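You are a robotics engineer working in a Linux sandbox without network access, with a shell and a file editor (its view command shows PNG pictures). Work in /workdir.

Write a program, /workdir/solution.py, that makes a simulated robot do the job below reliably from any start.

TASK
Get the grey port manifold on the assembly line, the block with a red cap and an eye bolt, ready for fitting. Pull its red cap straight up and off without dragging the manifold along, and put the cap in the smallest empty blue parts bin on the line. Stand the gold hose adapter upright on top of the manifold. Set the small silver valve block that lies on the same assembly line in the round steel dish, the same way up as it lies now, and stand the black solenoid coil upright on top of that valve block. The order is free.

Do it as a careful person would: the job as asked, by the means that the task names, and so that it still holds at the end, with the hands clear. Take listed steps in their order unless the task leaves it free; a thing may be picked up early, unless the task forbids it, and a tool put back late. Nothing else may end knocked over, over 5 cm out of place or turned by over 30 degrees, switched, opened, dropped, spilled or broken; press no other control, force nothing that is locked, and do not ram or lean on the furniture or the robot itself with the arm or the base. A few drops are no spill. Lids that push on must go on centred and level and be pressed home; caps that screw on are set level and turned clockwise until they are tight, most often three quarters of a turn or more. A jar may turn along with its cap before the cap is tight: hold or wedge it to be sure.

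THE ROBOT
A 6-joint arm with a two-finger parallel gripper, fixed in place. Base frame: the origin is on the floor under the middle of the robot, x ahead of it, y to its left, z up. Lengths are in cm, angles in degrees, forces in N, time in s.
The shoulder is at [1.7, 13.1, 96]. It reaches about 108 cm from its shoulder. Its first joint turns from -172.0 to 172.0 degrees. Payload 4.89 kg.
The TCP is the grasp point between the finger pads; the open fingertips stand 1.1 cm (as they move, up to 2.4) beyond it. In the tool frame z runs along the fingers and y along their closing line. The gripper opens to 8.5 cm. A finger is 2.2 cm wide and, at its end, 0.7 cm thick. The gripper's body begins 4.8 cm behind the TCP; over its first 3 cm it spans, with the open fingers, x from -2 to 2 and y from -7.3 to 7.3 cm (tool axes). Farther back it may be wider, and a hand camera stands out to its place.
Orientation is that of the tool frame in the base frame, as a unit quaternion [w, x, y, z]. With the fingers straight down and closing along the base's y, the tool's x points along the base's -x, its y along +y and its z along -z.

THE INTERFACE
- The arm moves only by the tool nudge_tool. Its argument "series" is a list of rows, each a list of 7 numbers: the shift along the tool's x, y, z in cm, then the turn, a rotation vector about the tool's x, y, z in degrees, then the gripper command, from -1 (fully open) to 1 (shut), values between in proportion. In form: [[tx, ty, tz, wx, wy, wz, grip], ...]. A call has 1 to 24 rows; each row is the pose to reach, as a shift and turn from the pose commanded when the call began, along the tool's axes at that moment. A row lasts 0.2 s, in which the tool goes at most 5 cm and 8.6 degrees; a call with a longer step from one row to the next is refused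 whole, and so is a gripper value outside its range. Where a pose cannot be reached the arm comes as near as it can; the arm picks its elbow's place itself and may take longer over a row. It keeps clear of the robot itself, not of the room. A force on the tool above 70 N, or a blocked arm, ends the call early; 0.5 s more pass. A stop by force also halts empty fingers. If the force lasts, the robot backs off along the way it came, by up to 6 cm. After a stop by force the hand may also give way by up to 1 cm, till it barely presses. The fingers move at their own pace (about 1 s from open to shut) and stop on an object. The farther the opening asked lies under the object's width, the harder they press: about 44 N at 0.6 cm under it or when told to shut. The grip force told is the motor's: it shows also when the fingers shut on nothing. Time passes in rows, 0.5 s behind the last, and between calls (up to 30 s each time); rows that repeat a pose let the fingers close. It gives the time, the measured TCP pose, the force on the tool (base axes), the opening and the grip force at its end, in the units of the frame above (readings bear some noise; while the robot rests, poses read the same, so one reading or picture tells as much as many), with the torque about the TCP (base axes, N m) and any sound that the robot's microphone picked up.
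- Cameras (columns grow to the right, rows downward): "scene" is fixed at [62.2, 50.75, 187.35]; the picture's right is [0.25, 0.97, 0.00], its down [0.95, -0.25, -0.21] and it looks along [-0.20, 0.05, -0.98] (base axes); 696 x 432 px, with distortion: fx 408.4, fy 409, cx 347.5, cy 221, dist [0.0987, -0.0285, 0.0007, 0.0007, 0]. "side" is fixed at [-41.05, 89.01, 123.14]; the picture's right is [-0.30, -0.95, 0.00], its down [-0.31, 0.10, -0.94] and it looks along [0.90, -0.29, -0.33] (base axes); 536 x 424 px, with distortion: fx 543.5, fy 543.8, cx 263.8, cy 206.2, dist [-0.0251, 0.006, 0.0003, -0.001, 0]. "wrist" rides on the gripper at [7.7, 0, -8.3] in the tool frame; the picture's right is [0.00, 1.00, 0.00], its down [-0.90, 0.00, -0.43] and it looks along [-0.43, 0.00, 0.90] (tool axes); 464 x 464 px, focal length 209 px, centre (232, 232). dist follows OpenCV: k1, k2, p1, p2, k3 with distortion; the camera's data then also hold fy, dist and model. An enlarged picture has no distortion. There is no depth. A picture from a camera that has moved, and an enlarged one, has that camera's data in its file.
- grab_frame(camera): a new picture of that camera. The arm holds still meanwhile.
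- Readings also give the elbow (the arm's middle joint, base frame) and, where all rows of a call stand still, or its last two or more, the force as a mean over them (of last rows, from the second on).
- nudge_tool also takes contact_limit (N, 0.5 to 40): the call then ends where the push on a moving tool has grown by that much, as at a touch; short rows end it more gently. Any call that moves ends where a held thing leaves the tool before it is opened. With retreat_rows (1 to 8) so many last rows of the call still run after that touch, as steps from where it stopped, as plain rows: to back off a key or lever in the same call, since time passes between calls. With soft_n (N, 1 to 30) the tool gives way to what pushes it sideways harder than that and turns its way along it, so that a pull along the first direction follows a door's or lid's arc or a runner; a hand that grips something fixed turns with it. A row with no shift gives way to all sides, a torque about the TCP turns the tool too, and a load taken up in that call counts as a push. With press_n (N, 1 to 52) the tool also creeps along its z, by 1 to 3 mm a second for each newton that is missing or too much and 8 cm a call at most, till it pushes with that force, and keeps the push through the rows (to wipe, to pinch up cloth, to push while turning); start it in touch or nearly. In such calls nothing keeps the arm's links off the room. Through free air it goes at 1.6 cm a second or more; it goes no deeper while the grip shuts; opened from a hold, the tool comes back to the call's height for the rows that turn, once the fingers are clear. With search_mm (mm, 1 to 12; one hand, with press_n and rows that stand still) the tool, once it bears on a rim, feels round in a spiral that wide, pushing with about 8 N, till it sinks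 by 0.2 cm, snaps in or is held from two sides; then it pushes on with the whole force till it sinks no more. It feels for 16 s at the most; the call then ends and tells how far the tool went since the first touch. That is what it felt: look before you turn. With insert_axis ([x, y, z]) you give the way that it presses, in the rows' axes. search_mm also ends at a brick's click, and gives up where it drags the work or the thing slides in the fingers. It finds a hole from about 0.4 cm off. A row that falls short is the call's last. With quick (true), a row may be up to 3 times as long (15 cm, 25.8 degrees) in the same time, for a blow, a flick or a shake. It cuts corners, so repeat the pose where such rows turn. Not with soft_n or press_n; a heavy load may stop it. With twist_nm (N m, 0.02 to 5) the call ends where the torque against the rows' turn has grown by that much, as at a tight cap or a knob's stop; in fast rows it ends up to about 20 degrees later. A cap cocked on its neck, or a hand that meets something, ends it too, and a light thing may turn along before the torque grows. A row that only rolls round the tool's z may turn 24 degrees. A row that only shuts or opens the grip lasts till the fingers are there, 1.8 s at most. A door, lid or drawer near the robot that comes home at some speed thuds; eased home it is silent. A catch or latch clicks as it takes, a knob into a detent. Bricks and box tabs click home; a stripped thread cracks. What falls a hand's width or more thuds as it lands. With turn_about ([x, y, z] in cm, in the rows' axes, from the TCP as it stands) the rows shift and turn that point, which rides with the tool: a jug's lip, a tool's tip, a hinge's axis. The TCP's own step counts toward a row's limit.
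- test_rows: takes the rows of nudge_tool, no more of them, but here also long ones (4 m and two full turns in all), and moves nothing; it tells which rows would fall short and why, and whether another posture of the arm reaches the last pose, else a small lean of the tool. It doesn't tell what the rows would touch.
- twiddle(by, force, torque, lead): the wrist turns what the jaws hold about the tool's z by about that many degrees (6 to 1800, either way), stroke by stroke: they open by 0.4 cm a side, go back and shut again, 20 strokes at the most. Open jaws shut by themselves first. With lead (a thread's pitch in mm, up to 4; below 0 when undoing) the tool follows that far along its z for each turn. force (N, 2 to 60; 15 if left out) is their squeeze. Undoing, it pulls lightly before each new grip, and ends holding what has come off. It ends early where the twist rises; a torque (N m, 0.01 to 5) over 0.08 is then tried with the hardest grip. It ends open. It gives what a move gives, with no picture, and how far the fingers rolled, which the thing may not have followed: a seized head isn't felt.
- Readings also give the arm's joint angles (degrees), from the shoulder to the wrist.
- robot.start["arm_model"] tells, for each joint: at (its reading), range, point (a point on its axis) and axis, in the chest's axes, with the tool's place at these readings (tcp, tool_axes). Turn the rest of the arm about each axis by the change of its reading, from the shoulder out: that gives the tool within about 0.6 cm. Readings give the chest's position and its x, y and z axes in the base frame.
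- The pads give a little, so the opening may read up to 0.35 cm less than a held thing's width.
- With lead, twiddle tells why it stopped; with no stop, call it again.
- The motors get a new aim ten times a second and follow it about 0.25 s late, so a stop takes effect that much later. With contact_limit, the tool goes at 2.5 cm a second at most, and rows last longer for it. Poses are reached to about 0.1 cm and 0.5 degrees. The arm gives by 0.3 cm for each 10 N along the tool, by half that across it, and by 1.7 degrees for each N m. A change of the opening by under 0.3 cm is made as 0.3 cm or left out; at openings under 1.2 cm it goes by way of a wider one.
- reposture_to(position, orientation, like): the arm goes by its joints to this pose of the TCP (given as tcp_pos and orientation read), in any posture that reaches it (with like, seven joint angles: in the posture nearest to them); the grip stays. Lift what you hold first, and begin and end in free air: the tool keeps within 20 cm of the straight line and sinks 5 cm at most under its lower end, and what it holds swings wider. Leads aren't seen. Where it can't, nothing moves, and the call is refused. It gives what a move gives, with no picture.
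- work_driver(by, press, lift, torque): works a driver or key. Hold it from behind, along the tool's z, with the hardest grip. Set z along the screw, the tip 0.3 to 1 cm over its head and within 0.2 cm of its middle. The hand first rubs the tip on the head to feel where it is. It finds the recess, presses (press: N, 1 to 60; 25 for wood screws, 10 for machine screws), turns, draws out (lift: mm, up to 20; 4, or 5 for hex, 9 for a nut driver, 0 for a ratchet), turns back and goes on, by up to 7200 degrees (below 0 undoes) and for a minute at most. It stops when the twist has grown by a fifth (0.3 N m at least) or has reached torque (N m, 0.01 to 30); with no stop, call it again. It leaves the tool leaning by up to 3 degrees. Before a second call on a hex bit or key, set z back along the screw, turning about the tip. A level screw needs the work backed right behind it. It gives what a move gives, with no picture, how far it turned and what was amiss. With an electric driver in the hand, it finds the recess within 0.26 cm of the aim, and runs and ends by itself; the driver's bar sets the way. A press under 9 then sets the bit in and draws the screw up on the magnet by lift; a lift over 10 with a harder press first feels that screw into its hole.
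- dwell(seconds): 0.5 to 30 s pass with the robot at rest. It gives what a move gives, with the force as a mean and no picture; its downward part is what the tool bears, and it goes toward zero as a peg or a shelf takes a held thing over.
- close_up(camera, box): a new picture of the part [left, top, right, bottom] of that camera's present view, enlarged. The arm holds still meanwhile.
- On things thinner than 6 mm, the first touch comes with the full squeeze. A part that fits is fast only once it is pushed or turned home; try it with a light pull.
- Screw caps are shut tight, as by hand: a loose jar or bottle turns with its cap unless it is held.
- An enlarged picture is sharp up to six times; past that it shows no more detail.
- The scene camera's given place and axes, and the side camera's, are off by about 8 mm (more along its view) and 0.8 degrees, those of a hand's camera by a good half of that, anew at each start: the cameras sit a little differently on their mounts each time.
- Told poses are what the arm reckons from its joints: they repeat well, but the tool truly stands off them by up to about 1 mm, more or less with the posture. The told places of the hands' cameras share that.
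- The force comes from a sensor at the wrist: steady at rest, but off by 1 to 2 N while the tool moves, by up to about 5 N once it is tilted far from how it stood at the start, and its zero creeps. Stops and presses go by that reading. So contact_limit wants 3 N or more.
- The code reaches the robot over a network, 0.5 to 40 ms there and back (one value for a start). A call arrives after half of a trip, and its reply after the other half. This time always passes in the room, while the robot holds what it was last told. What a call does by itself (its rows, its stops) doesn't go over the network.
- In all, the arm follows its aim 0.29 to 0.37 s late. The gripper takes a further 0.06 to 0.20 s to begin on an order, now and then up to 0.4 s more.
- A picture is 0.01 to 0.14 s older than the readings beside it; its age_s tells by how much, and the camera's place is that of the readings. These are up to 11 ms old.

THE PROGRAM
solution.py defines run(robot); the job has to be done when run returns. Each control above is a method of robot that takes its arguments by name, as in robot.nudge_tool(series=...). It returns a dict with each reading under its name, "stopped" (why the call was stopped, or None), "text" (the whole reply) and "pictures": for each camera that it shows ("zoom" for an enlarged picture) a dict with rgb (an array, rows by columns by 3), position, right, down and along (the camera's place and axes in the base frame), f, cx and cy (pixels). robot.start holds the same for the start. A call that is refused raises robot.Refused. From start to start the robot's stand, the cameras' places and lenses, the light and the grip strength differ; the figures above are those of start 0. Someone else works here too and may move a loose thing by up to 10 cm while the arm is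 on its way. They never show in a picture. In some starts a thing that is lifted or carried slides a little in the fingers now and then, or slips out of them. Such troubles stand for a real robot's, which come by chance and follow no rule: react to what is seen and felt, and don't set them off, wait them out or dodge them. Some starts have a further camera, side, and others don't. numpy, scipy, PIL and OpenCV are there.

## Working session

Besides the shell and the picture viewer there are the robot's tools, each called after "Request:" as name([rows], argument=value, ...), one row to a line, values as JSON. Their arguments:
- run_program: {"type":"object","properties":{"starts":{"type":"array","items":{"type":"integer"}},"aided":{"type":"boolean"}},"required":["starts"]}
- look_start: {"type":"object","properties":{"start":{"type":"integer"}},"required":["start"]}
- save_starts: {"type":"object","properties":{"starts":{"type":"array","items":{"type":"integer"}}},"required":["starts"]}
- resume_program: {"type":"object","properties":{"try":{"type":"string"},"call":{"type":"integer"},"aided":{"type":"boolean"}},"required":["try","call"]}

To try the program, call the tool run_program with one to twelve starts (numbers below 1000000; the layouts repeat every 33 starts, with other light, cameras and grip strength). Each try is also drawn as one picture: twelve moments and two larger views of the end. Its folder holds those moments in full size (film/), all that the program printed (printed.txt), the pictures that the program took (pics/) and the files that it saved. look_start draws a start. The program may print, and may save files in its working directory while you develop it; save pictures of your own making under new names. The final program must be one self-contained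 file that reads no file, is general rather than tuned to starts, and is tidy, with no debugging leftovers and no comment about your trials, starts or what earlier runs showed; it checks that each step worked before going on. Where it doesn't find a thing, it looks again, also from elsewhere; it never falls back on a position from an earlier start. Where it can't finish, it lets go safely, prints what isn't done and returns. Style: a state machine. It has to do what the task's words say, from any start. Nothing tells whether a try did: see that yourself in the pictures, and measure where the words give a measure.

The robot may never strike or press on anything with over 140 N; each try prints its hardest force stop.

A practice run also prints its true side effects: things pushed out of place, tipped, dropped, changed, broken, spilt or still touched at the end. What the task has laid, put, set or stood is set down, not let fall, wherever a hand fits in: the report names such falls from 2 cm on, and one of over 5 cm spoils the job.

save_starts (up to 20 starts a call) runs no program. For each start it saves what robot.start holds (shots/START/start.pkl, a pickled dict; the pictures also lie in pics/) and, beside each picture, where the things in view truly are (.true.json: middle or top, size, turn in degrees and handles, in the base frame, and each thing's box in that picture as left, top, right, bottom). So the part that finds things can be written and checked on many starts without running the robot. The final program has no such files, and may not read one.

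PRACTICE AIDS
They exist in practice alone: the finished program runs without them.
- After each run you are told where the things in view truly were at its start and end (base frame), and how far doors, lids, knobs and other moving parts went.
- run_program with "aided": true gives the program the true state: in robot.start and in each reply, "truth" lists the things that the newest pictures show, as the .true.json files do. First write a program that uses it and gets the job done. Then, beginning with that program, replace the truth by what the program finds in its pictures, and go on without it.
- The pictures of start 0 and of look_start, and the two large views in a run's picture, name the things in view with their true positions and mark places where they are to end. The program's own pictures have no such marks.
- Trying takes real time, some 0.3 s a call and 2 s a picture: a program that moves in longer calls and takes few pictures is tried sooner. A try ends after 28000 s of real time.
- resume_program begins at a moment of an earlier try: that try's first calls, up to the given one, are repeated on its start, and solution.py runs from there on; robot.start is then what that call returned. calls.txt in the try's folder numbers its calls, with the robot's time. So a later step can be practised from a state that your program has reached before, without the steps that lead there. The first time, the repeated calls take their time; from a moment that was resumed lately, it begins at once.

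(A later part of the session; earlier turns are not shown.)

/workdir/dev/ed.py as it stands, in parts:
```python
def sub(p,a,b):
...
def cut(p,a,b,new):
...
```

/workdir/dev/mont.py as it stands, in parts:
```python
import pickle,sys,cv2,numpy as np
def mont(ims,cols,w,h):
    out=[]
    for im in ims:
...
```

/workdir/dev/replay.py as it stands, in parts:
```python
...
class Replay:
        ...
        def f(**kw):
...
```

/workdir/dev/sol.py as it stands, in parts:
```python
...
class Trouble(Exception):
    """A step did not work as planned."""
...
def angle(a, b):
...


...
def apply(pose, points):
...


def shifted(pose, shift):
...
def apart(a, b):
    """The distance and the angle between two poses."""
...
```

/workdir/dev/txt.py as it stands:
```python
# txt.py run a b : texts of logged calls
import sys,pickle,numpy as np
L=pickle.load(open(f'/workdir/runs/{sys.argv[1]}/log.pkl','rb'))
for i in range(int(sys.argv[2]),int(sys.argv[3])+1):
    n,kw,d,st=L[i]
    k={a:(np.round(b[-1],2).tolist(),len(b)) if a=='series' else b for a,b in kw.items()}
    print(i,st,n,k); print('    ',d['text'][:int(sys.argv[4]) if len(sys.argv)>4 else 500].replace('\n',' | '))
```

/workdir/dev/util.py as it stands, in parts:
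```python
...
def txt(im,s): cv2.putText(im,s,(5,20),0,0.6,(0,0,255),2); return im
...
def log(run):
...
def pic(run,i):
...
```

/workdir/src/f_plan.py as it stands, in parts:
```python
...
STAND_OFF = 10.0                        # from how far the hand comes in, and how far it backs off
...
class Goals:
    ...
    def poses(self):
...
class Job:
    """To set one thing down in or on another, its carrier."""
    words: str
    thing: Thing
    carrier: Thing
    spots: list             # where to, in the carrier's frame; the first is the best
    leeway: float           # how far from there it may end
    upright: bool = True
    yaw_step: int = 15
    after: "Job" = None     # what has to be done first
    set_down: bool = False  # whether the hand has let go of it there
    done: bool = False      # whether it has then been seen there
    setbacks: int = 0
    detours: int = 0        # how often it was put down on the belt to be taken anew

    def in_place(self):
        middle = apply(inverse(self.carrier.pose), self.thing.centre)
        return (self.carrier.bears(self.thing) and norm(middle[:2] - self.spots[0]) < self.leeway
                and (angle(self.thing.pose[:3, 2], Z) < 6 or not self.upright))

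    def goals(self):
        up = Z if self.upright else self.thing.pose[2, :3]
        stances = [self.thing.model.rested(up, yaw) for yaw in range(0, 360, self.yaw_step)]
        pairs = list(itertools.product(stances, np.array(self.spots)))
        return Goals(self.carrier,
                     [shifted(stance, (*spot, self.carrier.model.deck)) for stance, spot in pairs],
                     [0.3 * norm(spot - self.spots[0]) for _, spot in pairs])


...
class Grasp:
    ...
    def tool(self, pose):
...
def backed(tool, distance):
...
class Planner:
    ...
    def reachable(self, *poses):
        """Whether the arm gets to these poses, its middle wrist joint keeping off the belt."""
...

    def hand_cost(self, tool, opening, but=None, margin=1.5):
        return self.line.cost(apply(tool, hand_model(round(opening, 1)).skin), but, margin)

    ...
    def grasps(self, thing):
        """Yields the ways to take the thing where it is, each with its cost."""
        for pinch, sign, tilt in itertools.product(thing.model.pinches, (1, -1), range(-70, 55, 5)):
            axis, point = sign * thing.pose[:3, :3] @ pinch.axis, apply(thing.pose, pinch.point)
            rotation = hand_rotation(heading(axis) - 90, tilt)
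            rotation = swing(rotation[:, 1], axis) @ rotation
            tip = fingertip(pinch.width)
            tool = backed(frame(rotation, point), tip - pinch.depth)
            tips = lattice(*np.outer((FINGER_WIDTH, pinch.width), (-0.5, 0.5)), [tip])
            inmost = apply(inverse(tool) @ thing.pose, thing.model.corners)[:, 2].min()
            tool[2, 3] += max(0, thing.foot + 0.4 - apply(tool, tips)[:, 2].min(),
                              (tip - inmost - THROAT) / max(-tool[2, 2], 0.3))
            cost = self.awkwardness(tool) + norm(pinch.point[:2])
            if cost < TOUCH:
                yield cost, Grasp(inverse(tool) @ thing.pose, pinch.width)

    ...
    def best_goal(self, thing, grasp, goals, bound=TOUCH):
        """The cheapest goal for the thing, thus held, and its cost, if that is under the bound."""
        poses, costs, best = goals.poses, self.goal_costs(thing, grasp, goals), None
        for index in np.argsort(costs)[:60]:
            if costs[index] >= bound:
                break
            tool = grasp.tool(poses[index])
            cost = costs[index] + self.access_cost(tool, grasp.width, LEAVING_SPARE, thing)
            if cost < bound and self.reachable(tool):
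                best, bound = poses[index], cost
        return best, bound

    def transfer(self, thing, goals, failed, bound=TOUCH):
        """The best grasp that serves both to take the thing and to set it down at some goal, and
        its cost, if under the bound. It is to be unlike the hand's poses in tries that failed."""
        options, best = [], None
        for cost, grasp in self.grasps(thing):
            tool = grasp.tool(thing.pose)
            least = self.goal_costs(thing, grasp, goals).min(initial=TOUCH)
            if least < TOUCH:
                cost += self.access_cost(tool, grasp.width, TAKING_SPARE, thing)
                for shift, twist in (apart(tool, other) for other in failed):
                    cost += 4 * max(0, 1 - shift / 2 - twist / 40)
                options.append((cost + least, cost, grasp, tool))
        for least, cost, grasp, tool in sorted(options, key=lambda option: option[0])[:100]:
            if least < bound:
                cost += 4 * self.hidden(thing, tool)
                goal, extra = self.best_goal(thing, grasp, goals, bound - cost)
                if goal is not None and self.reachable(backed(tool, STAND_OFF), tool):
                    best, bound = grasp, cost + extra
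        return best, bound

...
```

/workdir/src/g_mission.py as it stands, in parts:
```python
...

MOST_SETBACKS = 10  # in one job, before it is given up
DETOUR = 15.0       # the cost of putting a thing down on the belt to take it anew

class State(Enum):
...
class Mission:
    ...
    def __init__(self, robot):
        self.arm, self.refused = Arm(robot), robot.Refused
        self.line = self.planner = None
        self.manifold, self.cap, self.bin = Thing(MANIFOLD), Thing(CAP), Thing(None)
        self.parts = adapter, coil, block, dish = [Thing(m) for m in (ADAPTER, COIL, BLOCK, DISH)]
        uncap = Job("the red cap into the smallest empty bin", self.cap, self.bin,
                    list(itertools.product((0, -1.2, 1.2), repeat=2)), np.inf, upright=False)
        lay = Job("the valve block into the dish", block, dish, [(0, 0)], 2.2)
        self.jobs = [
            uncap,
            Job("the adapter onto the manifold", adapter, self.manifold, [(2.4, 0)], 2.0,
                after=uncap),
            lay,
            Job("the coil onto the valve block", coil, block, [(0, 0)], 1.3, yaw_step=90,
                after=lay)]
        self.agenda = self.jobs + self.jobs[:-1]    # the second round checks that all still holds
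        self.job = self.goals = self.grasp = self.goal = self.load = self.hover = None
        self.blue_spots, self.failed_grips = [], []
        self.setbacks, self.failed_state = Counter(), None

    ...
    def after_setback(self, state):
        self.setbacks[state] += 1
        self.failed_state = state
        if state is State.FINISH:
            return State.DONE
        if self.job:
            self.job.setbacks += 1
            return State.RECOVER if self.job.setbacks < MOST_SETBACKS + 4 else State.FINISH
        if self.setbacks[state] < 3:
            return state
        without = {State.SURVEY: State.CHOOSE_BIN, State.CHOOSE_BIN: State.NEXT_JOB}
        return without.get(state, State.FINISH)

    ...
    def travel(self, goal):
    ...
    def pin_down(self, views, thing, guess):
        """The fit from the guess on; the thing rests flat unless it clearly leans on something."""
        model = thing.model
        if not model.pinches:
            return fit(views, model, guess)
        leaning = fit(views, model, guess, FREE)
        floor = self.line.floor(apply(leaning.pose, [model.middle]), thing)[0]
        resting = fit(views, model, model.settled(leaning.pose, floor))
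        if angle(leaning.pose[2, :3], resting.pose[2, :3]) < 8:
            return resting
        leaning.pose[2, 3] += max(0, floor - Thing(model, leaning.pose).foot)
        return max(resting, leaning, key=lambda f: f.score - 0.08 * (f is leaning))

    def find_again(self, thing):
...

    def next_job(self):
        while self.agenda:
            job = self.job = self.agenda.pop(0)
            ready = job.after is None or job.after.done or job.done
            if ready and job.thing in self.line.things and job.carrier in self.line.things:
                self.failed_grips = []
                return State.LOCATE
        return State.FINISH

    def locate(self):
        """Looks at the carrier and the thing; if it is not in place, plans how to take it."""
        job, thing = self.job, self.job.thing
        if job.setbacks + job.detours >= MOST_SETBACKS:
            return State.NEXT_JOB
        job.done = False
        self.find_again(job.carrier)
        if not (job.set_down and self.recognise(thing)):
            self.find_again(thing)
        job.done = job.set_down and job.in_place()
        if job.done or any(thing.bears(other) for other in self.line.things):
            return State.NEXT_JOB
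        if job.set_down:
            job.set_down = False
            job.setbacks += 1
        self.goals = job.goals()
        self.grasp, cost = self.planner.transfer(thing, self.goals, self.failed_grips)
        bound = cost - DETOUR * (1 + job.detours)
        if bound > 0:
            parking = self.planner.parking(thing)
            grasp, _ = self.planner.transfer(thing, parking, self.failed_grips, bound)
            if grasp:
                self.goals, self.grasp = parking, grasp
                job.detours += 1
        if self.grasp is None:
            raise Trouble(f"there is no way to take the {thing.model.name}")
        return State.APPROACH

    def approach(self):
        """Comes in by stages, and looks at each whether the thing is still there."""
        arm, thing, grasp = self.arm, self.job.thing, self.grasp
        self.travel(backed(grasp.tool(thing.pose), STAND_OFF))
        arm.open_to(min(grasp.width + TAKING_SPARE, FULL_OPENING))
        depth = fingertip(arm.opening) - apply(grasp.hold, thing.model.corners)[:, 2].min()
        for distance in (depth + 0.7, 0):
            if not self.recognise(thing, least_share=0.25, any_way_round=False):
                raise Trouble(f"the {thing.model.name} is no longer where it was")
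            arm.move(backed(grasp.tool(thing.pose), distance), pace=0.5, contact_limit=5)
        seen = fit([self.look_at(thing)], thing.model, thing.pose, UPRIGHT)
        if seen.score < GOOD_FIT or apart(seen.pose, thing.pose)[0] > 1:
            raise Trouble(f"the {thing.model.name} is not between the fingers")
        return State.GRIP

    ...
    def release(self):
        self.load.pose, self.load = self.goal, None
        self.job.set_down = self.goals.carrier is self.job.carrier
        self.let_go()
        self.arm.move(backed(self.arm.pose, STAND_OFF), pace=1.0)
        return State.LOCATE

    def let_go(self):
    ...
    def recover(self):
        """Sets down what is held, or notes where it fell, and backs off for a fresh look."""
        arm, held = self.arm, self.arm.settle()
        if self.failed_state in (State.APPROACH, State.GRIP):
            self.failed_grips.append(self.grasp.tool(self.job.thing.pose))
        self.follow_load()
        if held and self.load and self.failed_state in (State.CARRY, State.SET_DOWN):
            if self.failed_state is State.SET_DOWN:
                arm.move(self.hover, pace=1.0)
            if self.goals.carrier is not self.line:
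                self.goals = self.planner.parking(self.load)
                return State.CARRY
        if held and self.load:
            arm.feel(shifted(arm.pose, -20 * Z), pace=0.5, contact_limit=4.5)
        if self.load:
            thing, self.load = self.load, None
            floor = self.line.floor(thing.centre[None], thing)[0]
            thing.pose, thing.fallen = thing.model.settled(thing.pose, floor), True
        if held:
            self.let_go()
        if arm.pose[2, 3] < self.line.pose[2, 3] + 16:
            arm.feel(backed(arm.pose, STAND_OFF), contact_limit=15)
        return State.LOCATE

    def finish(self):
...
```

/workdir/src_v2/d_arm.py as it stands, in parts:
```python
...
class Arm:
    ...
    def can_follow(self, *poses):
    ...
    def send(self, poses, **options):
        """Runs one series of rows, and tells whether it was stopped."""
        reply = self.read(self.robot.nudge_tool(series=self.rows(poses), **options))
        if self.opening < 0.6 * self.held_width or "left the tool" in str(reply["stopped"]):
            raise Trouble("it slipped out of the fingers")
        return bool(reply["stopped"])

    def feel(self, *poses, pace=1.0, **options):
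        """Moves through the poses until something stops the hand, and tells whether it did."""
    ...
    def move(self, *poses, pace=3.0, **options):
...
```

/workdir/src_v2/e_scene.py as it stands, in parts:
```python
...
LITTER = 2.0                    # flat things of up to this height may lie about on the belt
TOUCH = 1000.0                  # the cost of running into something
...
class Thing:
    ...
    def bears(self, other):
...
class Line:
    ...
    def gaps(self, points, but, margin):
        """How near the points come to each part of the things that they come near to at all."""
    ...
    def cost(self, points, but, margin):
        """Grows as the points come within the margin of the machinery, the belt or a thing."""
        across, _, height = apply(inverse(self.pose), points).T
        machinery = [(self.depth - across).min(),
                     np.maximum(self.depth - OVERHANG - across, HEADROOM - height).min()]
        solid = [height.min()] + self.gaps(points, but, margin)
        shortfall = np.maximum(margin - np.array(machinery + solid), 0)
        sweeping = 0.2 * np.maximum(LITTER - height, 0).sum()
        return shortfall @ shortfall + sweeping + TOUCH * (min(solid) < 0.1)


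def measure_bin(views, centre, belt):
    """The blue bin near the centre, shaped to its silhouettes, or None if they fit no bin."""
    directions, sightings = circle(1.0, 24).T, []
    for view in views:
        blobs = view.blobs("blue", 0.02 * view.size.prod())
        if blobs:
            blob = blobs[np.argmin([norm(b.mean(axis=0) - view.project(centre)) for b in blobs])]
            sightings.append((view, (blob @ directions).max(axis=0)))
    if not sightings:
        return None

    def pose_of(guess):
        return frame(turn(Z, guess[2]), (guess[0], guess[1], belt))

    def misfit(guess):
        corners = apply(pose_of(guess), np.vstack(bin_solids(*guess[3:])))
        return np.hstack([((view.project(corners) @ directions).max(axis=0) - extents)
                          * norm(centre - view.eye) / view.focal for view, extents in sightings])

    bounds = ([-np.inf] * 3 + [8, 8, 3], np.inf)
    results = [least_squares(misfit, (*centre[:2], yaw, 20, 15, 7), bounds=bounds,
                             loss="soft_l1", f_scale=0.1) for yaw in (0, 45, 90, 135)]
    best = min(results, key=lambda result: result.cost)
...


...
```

```bash
cd /workdir && export PYTHONPATH=/workdir/dev:$PYTHONPATH && tail -50 runs/017_start1/events.txt | head -24 | cut -c1-170; python3 dev/txt.py 017_start1 494 503 | cut -c1-700
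```

```text
    fit[474] solenoid coil v2 s 0.31 sh 1.00 ev -44 at [ 63.33 -13.66  81.33] yaw -74 tilt 90 err [-0.57  0.31  0.53] dyaw 177 ttilt 90
    fit[474] solenoid coil v2 s 0.87 sh 1.00 ev 118 at [ 63.75 -13.36  80.07] yaw -153 tilt 91 err [ 0.05 -0.03 -0.2 ] dyaw 98 ttilt 90
    fit[474] solenoid coil v2 s 0.87 sh 1.00 ev 116 at [ 63.69 -13.38  80.18] yaw -180 tilt 90 err [ 0.01 -0.06 -0.02] dyaw 71 ttilt 90
    fit[474] solenoid coil v2 s 0.65 sh 1.00 ev 34 at [ 60.79 -14.23  77.08] yaw 110 tilt 17 err [ 0.66  0.79 -0.79] dyaw 1 ttilt 90
    fit[474] solenoid coil v2 s 0.45 sh 1.00 ev -14 at [ 60.8  -14.27  77.98] yaw 109 tilt 0 err [-0.04  0.63  0.38] dyaw 0 ttilt 90
    fit[474] solenoid coil v2 s 0.71 sh 1.00 ev 65 at [ 60.85 -14.36  77.48] yaw 18 tilt 10 err [ 0.05 -0.04 -0.15] dyaw -91 ttilt 90
    fit[474] solenoid coil v2 s 0.49 sh 1.00 ev -2 at [ 60.9  -14.16  77.98] yaw 23 tilt 0 err [-0.27 -0.01  0.38] dyaw -86 ttilt 90
    fit[474] solenoid coil v2 s 0.62 sh 1.00 ev 46 at [ 63.8  -13.3   79.71] yaw 108 tilt 84 err [0.02 0.59 0.38] dyaw -1 ttilt 90
    fit[474] solenoid coil v2 s 0.67 sh 1.00 ev 63 at [ 63.69 -13.46  80.18] yaw 107 tilt 90 err [-0.2   0.48  0.58] dyaw -2 ttilt 90
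[476] t=495.3 cpu=77 approach solenoid coil tcp [ 55.76 -20.84 102.74] ang [55.  5.  0.] w 8.53 F [-0.3 -0.3  0.4]
    fit[480] solenoid coil v1 s 0.96 sh 1.00 ev 52 at [ 58.73 -14.94  80.18] yaw -3 tilt 90 err [-0.01 -0.02 -0.02] dyaw -112 ttilt 90
    fit[482] solenoid coil v1 s 0.99 sh 1.00 ev 57 at [ 58.76 -14.94  80.18] yaw 10 tilt 90 err [ 0.02  0.01 -0.02] dyaw -99 ttilt 90
    fit[484] solenoid coil v1 s 0.74 sh 0.88 ev 30 at [ 58.89 -14.85  80.14] yaw -3 tilt 90 err [ 0.15  0.06 -0.06] dyaw -112 ttilt 90
[484] t=509.7 cpu=77 grip solenoid coil tcp [ 61.52 -14.66  80.69] ang [ 19. -20.   0.] w 8.53 F [0.2 0.1 0. ]
[485] t=511.8 cpu=77 lift solenoid coil tcp [ 61.51 -14.65  80.68] ang [ 19. -20.   0.] w 5.65 F [ 0.1  0.5 -0.1]
[486] t=513.8 cpu=77 carry solenoid coil tcp [ 61.49 -14.6   82.41] ang [ 19. -20.   0.] w 5.65 F [ 0.2 -0.4 -4.3]
    rate[491] carry valve block s 0.92 sh 0.86 err [-0.12 -0.1  -0.02] dyaw -0 ttilt 0
[491] t=520.2 cpu=77 set_down solenoid coil tcp [ 56.57 -33.39  89.11] ang [105.  70.   0.] w 5.65 F [-0.2  0.6 -1.3]
    fit[492] solenoid coil v1 s 0.74 sh 0.80 ev 28 at [ 55.8  -33.11  86.61] yaw 105 tilt 1 err [-0.03 -0.02  0.21] dyaw -0 ttilt 1
    rate[492] set_down solenoid coil s 0.46 sh 0.88 err [ 0.06 -0.06 -0.03] dyaw -0 ttilt 1
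  [494] stop: stopped in row 6: the force on the tool changed by as much as was aske tcp [56.65, -33.37, 87.11] F [0.5, 0.1, -0.2]
[494] t=523.0 cpu=77 release solenoid coil tcp [ 56.65 -33.37  87.11] ang [105.  71.   0.] w 5.61 F [ 0.5  0.1 -0.2]
  !! Trouble('the arm did not reach its pose')
[498] t=528.1 cpu=77 recover solenoid coil tcp [ 58.47 -40.52  89.78] ang [105.  70.  -0.] w 7.48 F [-0.7  0.1  2.9]
494 set_down nudge_tool {'series': ([3.54, 0.07, 1.24, -0.1, 0.21, 0.03, 1.0], 8), 'contact_limit': 4.5}
     time_s: 523.0 | tcp_pos: [56.65, -33.37, 87.11] | orientation: [-0.353, 0.646, -0.497, -0.459] | contact_force: [0.5, 0.1, -0.2] | wrist_torque: [-0.4, -0.08, -0.05] | grip_width: 5.61 | grasp_force: 29.8 | joint angles: [-54.2, 61.2, 0.0, 46.7, 38.3, 70.3, -172.8] | elbow: [28.29, -29.8, 116.49] | joints allow a turn about the tool's z of: [340.0, 0.0] | chest position: [0.01, -0.01, 95.99] | chest axes: [[1.0, 0.0, -0.0001], [0.0, 1.0, 0.0], [0.0001, 0.0, 1.0]] | stopped in row 6: the force on the tool changed by as 
495 release nudge_tool {'series': ([0.0, 0.0, 0.0, 0.0, 0.0, 0.0, -0.74], 1)}
     time_s: 524.2 | tcp_pos: [56.64, -33.36, 87.12] | orientation: [-0.353, 0.646, -0.497, -0.459] | contact_force: [0.1, 0.0, 2.9] | mean force: [0.01, 0.03, 2.25] | wrist_torque: [-0.37, -0.09, -0.1] | grip_width: 7.48 | grasp_force: 0.0 | joint angles: [-54.2, 61.2, 0.0, 46.7, 38.3, 70.3, -172.8] | elbow: [28.29, -29.8, 116.49] | joints allow a turn about the tool's z of: [340.0, 0.0] | chest position: [-0.0, -0.01, 95.99] | chest axes: [[1.0, 0.0, 0.0], [0.0, 1.0, 0.0], [0.0, 0.0, 1.0]]
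496 release nudge_tool {'series': ([0.0, 0.0, -10.0, -0.0, -0.0, -0.0, -0.74], 10)}
     time_s: 526.5 | tcp_pos: [58.5, -40.38, 89.71] | orientation: [-0.351, 0.646, -0.498, -0.459] | contact_force: [-0.3, 0.2, 2.7] | wrist_torque: [-0.36, -0.11, -0.15] | grip_width: 7.48 | grasp_force: 0.1 | joint angles: [-56.0, 81.5, 0.0, 1.6, 13.4, 72.0, -173.2] | elbow: [30.11, -34.42, 102.3] | out of reach, approached as far as the arm can: row 8 (row 8: joint 3, 6 at its end (1 is at the shoulder); short by 0.4 cm and 0.0 degrees) | joints allow a turn about the tool's z of: [340.0, 0.0] | chest position: [-0.0, 
497 release nudge_tool {'series': ([0.06, 0.0, -2.29, 0.1, -0.15, -0.18, -0.74], 3)}
     time_s: 527.3 | tcp_pos: [58.43, -40.45, 89.67] | orientation: [-0.351, 0.646, -0.498, -0.459] | contact_force: [-0.4, 0.1, 2.7] | wrist_torque: [-0.36, -0.11, -0.16] | grip_width: 7.48 | grasp_force: 0.0 | joint angles: [-56.0, 81.2, 0.0, 2.1, 13.7, 72.1, -173.3] | elbow: [30.09, -34.4, 102.5] | out of reach, approached as far as the arm can: row 1 (row 1: joint 3, 6 at its end (1 is at the shoulder); short by 0.7 cm and 0.0 degrees) | joints allow a turn about the tool's z of: [340.0, 0.0] | chest position: [-0.0, 
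498 release nudge_tool {'series': ([0.01, -0.08, -2.26, 0.1, -0.15, -0.18, -0.74], 3)}
     time_s: 528.1 | tcp_pos: [58.47, -40.52, 89.78] | orientation: [-0.35, 0.649, -0.498, -0.456] | contact_force: [-0.7, 0.1, 2.9] | wrist_torque: [-0.39, -0.13, -0.22] | grip_width: 7.48 | grasp_force: 0.0 | joint angles: [-56.0, 81.3, 0.0, 1.4, 13.6, 72.1, -173.3] | elbow: [30.1, -34.4, 102.4] | out of reach, approached as far as the arm can: row 1 (row 1: joint 3, 6 at its end (1 is at the shoulder); short by 0.7 cm and 0.0 degrees) | joints allow a turn about the tool's z of: [340.0, 0.0] | chest position: [-0.0, -0
499 recover dwell {'seconds': 2.0}
     time_s: 530.7 | tcp_pos: [58.47, -40.52, 89.79] | orientation: [-0.35, 0.648, -0.499, -0.456] | contact_force: [-0.5, 0.5, 2.8] | mean force: [-0.41, 0.24, 2.83] | wrist_torque: [-0.4, -0.1, -0.17] | grip_width: 7.48 | grasp_force: 0.0 | joint angles: [-56.0, 81.3, 0.0, 1.4, 13.6, 72.1, -173.3] | elbow: [30.1, -34.4, 102.4] | chest position: [-0.0, -0.01, 95.99] | chest axes: [[1.0, 0.0, 0.0], [0.0, 1.0, 0.0], [0.0, 0.0, 1.0]]
500 recover nudge_tool {'series': ([-0.0, 0.0, -10.0, 0.0, -0.0, 0.0, -0.74], 10), 'contact_limit': 15}
     time_s: 531.5 | tcp_pos: [58.39, -40.6, 89.78] | orientation: [-0.351, 0.648, -0.499, -0.456] | contact_force: [0.2, 0.0, 3.0] | wrist_torque: [-0.4, -0.09, -0.11] | grip_width: 7.48 | grasp_force: 0.0 | joint angles: [-56.1, 81.1, 0.0, 1.9, 13.8, 72.1, -173.3] | elbow: [29.98, -34.51, 102.6] | out of reach, approached as far as the arm can: row 1 (row 1: joint 3, 6 at its end (1 is at the shoulder); short by 0.9 cm and 0.0 degrees) | joints allow a turn about the tool's z of: [340.0, 0.0] | chest position: [-0.0, -0
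501 recover nudge_tool {'series': ([-0.04, -0.11, -9.95, -0.07, 0.06, 0.05, -0.74], 10), 'contact_limit': 15}
     time_s: 532.3 | tcp_pos: [58.39, -40.6, 89.79] | orientation: [-0.351, 0.648, -0.499, -0.456] | contact_force: [-0.2, 0.3, 2.9] | wrist_torque: [-0.41, -0.1, -0.15] | grip_width: 7.48 | grasp_force: 0.1 | joint angles: [-56.1, 81.1, 0.0, 1.9, 13.8, 72.1, -173.3] | elbow: [29.98, -34.51, 102.6] | out of reach, approached as far as the arm can: row 1 (row 1: joint 3, 6 at its end (1 is at the shoulder); short by 0.9 cm and 0.0 degrees) | joints allow a turn about the tool's z of: [340.0, 0.0] | chest position: [-0.0, -
502 recover nudge_tool {'series': ([-0.03, -0.11, -9.95, -0.07, 0.06, 0.05, -0.74], 10), 'contact_limit': 15}
     time_s: 533.1 | tcp_pos: [58.35, -40.73, 89.89] | orientation: [-0.351, 0.648, -0.5, -0.454] | contact_force: [0.0, 0.1, 2.9] | wrist_torque: [-0.39, -0.08, -0.12] | grip_width: 7.48 | grasp_force: 0.1 | joint angles: [-56.2, 81.4, 0.0, 1.2, 13.5, 72.1, -173.3] | elbow: [30.0, -34.5, 102.4] | out of reach, approached as far as the arm can: row 1 (row 1: joint 3, 6 at its end (1 is at the shoulder); short by 0.9 cm and 0.0 degrees) | joints allow a turn about the tool's z of: [340.0, 0.0] | chest position: [-0.0, -0.0
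503 recover dwell {'seconds': 2.0}
     time_s: 535.6 | tcp_pos: [58.36, -40.73, 89.88] | orientation: [-0.351, 0.648, -0.5, -0.454] | contact_force: [0.4, 0.1, 3.0] | mean force: [0.22, 0.13, 2.95] | wrist_torque: [-0.4, -0.07, -0.09] | grip_width: 7.48 | grasp_force: 0.1 | joint angles: [-56.2, 81.4, 0.0, 1.2, 13.5, 72.1, -173.3] | elbow: [30.0, -34.5, 102.4] | chest position: [-0.0, -0.01, 95.99] | chest axes: [[1.0, 0.0, 0.0], [0.0, 1.0, 0.0], [0.0, 0.0, 1.0]]
```

```bash
cd /workdir && export PYTHONPATH=/workdir/dev:$PYTHONPATH && python3 - <<'E'
from util import *
ims=[]
for r,idx in (('017_start0',(201,211)),('017_start1',(219,223,229)),('017_start3',(200,215,342))):
    L=log(r)
    for i in idx:
        while not L[i][2].get('pictures'): i-=1
        ims.append(txt(pic(r,i)['rgb'][:,:,::-1].copy(),f'{r} {i}'))
cv2.imwrite('dev/a.png',mont(ims,4,440,440))
E
python3 dev/txt.py 017_start1 558 564 | cut -c1-800
```

```text
558 finish test_rows {'series': ([-18.45, 7.42, -5.56, 66.68, 41.48, 83.44, -1.0], 12)}
     would fall short: row 2 (row 2: joint 3, 6 at its end (1 is at the shoulder); short by 2.2 cm and 0.0 degrees; another posture of the arm reaches the last pose)
559 finish test_rows {'series': ([-18.45, 7.42, -5.56, 66.68, 41.48, 83.44, -1.0], 13)}
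     would fall short: row 2, 3, 4 (row 2: joint 3, 6 at its end (1 is at the shoulder); short by 6.0 cm and 0.0 degrees; another posture of the arm reaches the last pose)
560 finish test_rows {'series': ([-18.45, 7.42, -5.56, 66.68, 41.48, 83.44, -1.0], 13)}
     would fall short: row 2, 3 (row 2: joint 3, 6 at its end (1 is at the shoulder); short by 1.3 cm and 0.0 degrees; another posture of the arm reaches the last pose)
561 finish test_rows {'series': ([-18.45, 7.42, -5.56, 66.68, 41.48, 83.44, -1.0], 13)}
     every row is in reach
562 finish nudge_tool {'series': ([-19.82, 7.14, -6.18, 54.12, 35.74, 49.67, -1.0], 24)}
     time_s: 592.1 | tcp_pos: [50.53, -42.36, 107.71] | orientation: [-0.351, 0.652, -0.515, -0.431] | contact_force: [0.1, 0.1, 2.0] | wrist_torque: [-0.28, -0.05, -0.12] | grip_width: 8.53 | grasp_force: 0.0 | joint angles: [-62.0, 67.8, 0.0, 1.1, 2.1, 75.6, -174.8] | elbow: [25.11, -34.38, 112.01] | out of reach, approached as far as the arm can: row 9 (row 9: joint 3, 6 at its end (1 is at the shoulder); short by 0.9 cm and 0.0 degrees) | joints allow a turn about the tool's z of: [350.0, 0.0] | chest position: [-0.0,Traceback (most recent call last):
  File "/workdir/dev/txt.py", line 5, in <module>
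    n,kw,d,st=L[i]
              ~^^^
IndexError: list index out of range
```

View /workdir/dev/a.png

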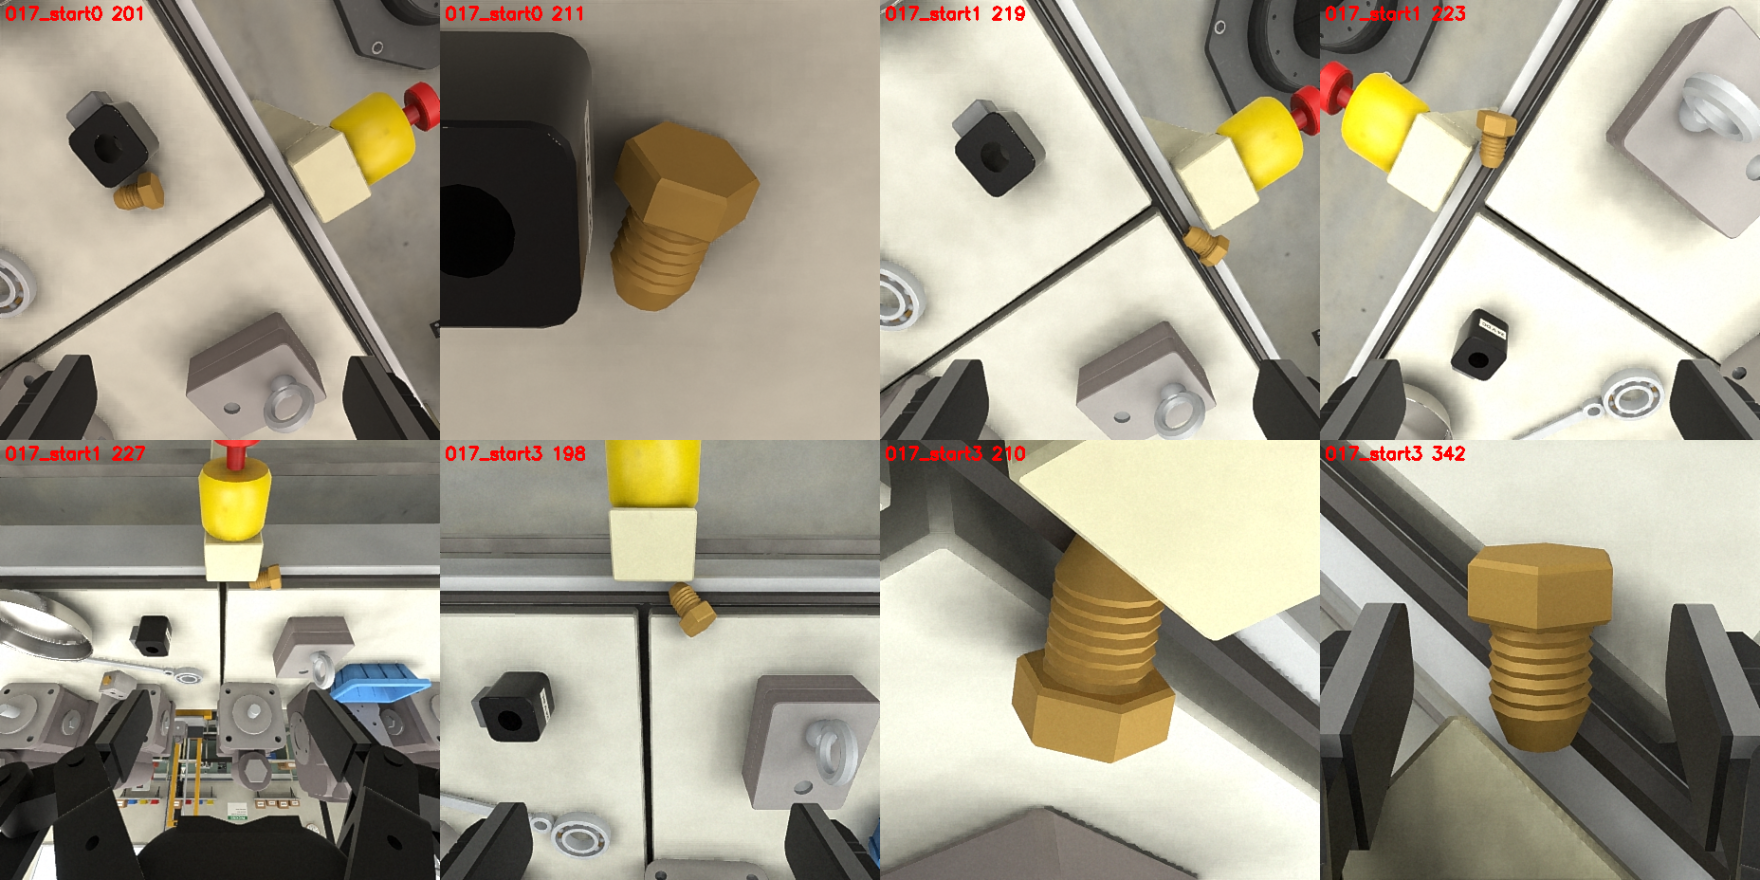

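```bash
cd /workdir && export PYTHONPATH=/workdir/dev:$PYTHONPATH && python3 - <<'E'
from ed import *
# arm: shortfall
sub('d_arm.py','''            raise Trouble("it slipped out of the fingers")
''','''            raise Trouble("it slipped out of the fingers")
        if "out of reach" in reply["text"] and apart(poses[-1], self.pose)[0] > 0.8:
            raise Trouble("the arm fell short")
''')
# planner
sub('f_plan.py','''    def hand_cost(self''','''    def accessible(self, tool):
        """Whether the arm can come in to the pose from above, and so leave it again."""
        outside = backed(tool, STAND_OFF)
        return self.reachable(shifted(outside, 10 * Z), outside, tool)

    def hand_cost(self''')
sub('f_plan.py',"if cost < bound and self.reachable(tool):","if cost < bound and self.accessible(tool):")
sub('f_plan.py',"if goal is not None and self.reachable(backed(tool, STAND_OFF), tool):","if goal is not None and self.accessible(tool):")
sub('f_plan.py',"max(0, thing.foot + 0.4 - apply(tool, tips)[:, 2].min(),","max(0, floor + 0.4 - apply(tool, tips)[:, 2].min(),")
sub('f_plan.py','''        for pinch, sign, tilt in itertools.product(thing.model.pinches''','''        floor = max(thing.foot, self.line.pose[2, 3])
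        for pinch, sign, tilt in itertools.product(thing.model.pinches''')
cut('f_plan.py',"    set_down: bool = False","    def in_place","""    set_down: bool = False  # whether the hand has let go of it there
    done: bool = False      # whether it has then been seen there
    checked: bool = False   # whether that was since the hand last handled anything
    setbacks: int = 0
    stalls: int = 0         # how often it could not even be begun
    detours: int = 0        # how often the thing was put down on the belt to be taken anew

""")
cut('e_scene.py',"        solid = [height.min()]","\n\ndef measure_bin","""        gaps = self.gaps(points, but, margin)
        shortfall = np.maximum(margin - np.array([*machinery, height.min(), *gaps]), 0)
        sweeping = 0.2 * np.maximum(LITTER - height, 0).sum()
        grazing = 15 * max(0, min(margin, 0.7) - min(gaps, default=margin))
        touching = min([height.min(), *gaps]) < 0.1
        return shortfall @ shortfall + sweeping + grazing + TOUCH * touching
""")
# mission
sub('g_mission.py',"MOST_SETBACKS = 10  # in one job, before it is given up\n","MOST_SETBACKS = 12  # in one job, before it is given up\nMOST_STALLS = 3\n")
sub('g_mission.py',"        self.agenda = self.jobs + self.jobs[:-1]    # the second round checks that all still holds\n","")
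sub('g_mission.py',"""            self.job.setbacks += 1
            return State.RECOVER if""","""            self.job.setbacks += 1
            if state is State.LOCATE:
                self.job.stalls += 1
                return State.NEXT_JOB
            return State.RECOVER if""")
cut('g_mission.py',"    def next_job(self):","        job.done = False\n",'''    def next_job(self):
        """A job that has stalled waits for the others; those that are done are checked last."""
        jobs = [job for job in self.jobs
                if job.thing in self.line.things and job.carrier in self.line.things
                and (job.after is None or job.after.done or job.done) and not job.checked
                and job.setbacks + job.detours < MOST_SETBACKS and job.stalls < MOST_STALLS]
        if not jobs:
            return State.FINISH
        job = min(jobs, key=lambda job: (job.done, job.stalls))
        if job is not self.job:
            self.job, self.failed_grips = job, []
        return State.LOCATE

    def locate(self):
        """Looks at the carrier and the thing; if it is not in place, plans how to take it."""
        job, thing = self.job, self.job.thing
''')
cut('g_mission.py',"        job.done = job.set_down and job.in_place()","        if job.set_down:\n","""        job.done = job.checked = job.set_down and job.in_place()
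        if job.done:
            return State.NEXT_JOB
        if any(thing.bears(other) for other in self.line.things):
            raise Trouble(f"something stands on the {thing.model.name}")
""")
sub('g_mission.py','''        self.travel(backed(grasp.tool(thing.pose), STAND_OFF))
''','''        for job in self.jobs:
            job.checked = False
        self.travel(backed(grasp.tool(thing.pose), STAND_OFF))
''')
sub('g_mission.py','''        if arm.pose[2, 3] < self.line.pose[2, 3] + 16:
            arm.feel(backed(arm.pose, STAND_OFF), contact_limit=15)
        return State.LOCATE
''','''        outside = backed(arm.pose, STAND_OFF)
        if arm.pose[2, 3] < self.line.pose[2, 3] + 16 and arm.can_follow(outside):
            arm.feel(outside, contact_limit=15)
        return State.NEXT_JOB
''')
sub('g_mission.py','''        self.arm.move(backed(self.arm.pose, STAND_OFF), pace=1.0)
        return State.LOCATE
''','''        self.arm.move(backed(self.arm.pose, STAND_OFF), pace=1.0)
        return State.LOCATE
''')
sub('g_mission.py','''        if angle(leaning.pose[2, :3], resting.pose[2, :3]) < 8:
            return resting
        leaning.pose[2, 3] += max(0, floor - Thing(model, leaning.pose).foot)
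        return max(resting, leaning, key=lambda f: f.score - 0.08 * (f is leaning))
''','''        shift, twist = apart(leaning.pose, resting.pose)
        leans = (shift > 0.7 or twist > 8) and leaning.score > resting.score + 0.08
        return leaning if leans else resting
''')
E
dev/mk.sh; python3 dev/t10.py
```

```text
1521 dev/sol.py
dev/st_015_start11_206.pkl 15.0 5.0 [20. 50. -0.] tip [1.23 0.   3.32] -> [15. 50.  0.] [ 55.94 -23.08  79.28] [-0. -0.  1.] 2.3
dev/st_015_start11_206.pkl 15.7 5.0 [20. 50. -0.] tip [1.23 0.   3.32] -> [15. 50.  0.] [ 69.69 -31.8   77.88] [0. 0. 1.] 3.0
dev/st_015_start12_270.pkl 72.1 5.6 [ 52. -20.  -0.] tip [ 1.42 -0.6   2.05] -> [149.  70.  -0.] [59.15 26.68 84.24] [-0. -0.  1.] 7.2
dev/st_015_start12_270.pkl 30.5 5.2 [-38.  25.   0.] tip [ 1.34 -0.68  2.6 ] -> [45. 25.  0.] [57.98 43.23 80.04] [-0.71  0.71  0.  ] 25.6
dev/st_015_start15_205.pkl 22.9 5.0 [65. 45. -0.] tip [1.13 0.   2.98] -> [60. 45. -0.] [59.41 26.68 79.23] [-0. -0.  1.] 1.9
dev/st_015_start15_205.pkl 23.6 5.0 [65. 45. -0.] tip [1.13 0.   2.98] -> [60. 45. -0.] [77.47 30.42 77.83] [0. 0. 1.] 2.6
dev/st_015_start1_215.pkl 43.6 5.0 [20. 45. -0.] tip [1.13 0.   2.98] -> [15. 45.  0.] [ 55.82 -33.08  79.35] [-0. -0.  1.] 1.9
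dev/st_015_start1_215.pkl 44.4 5.0 [20. 45. -0.] tip [1.13 0.   2.98] -> [30. 45. -0.] [ 69.09 -23.67  77.95] [0. 0. 1.] 2.6
```

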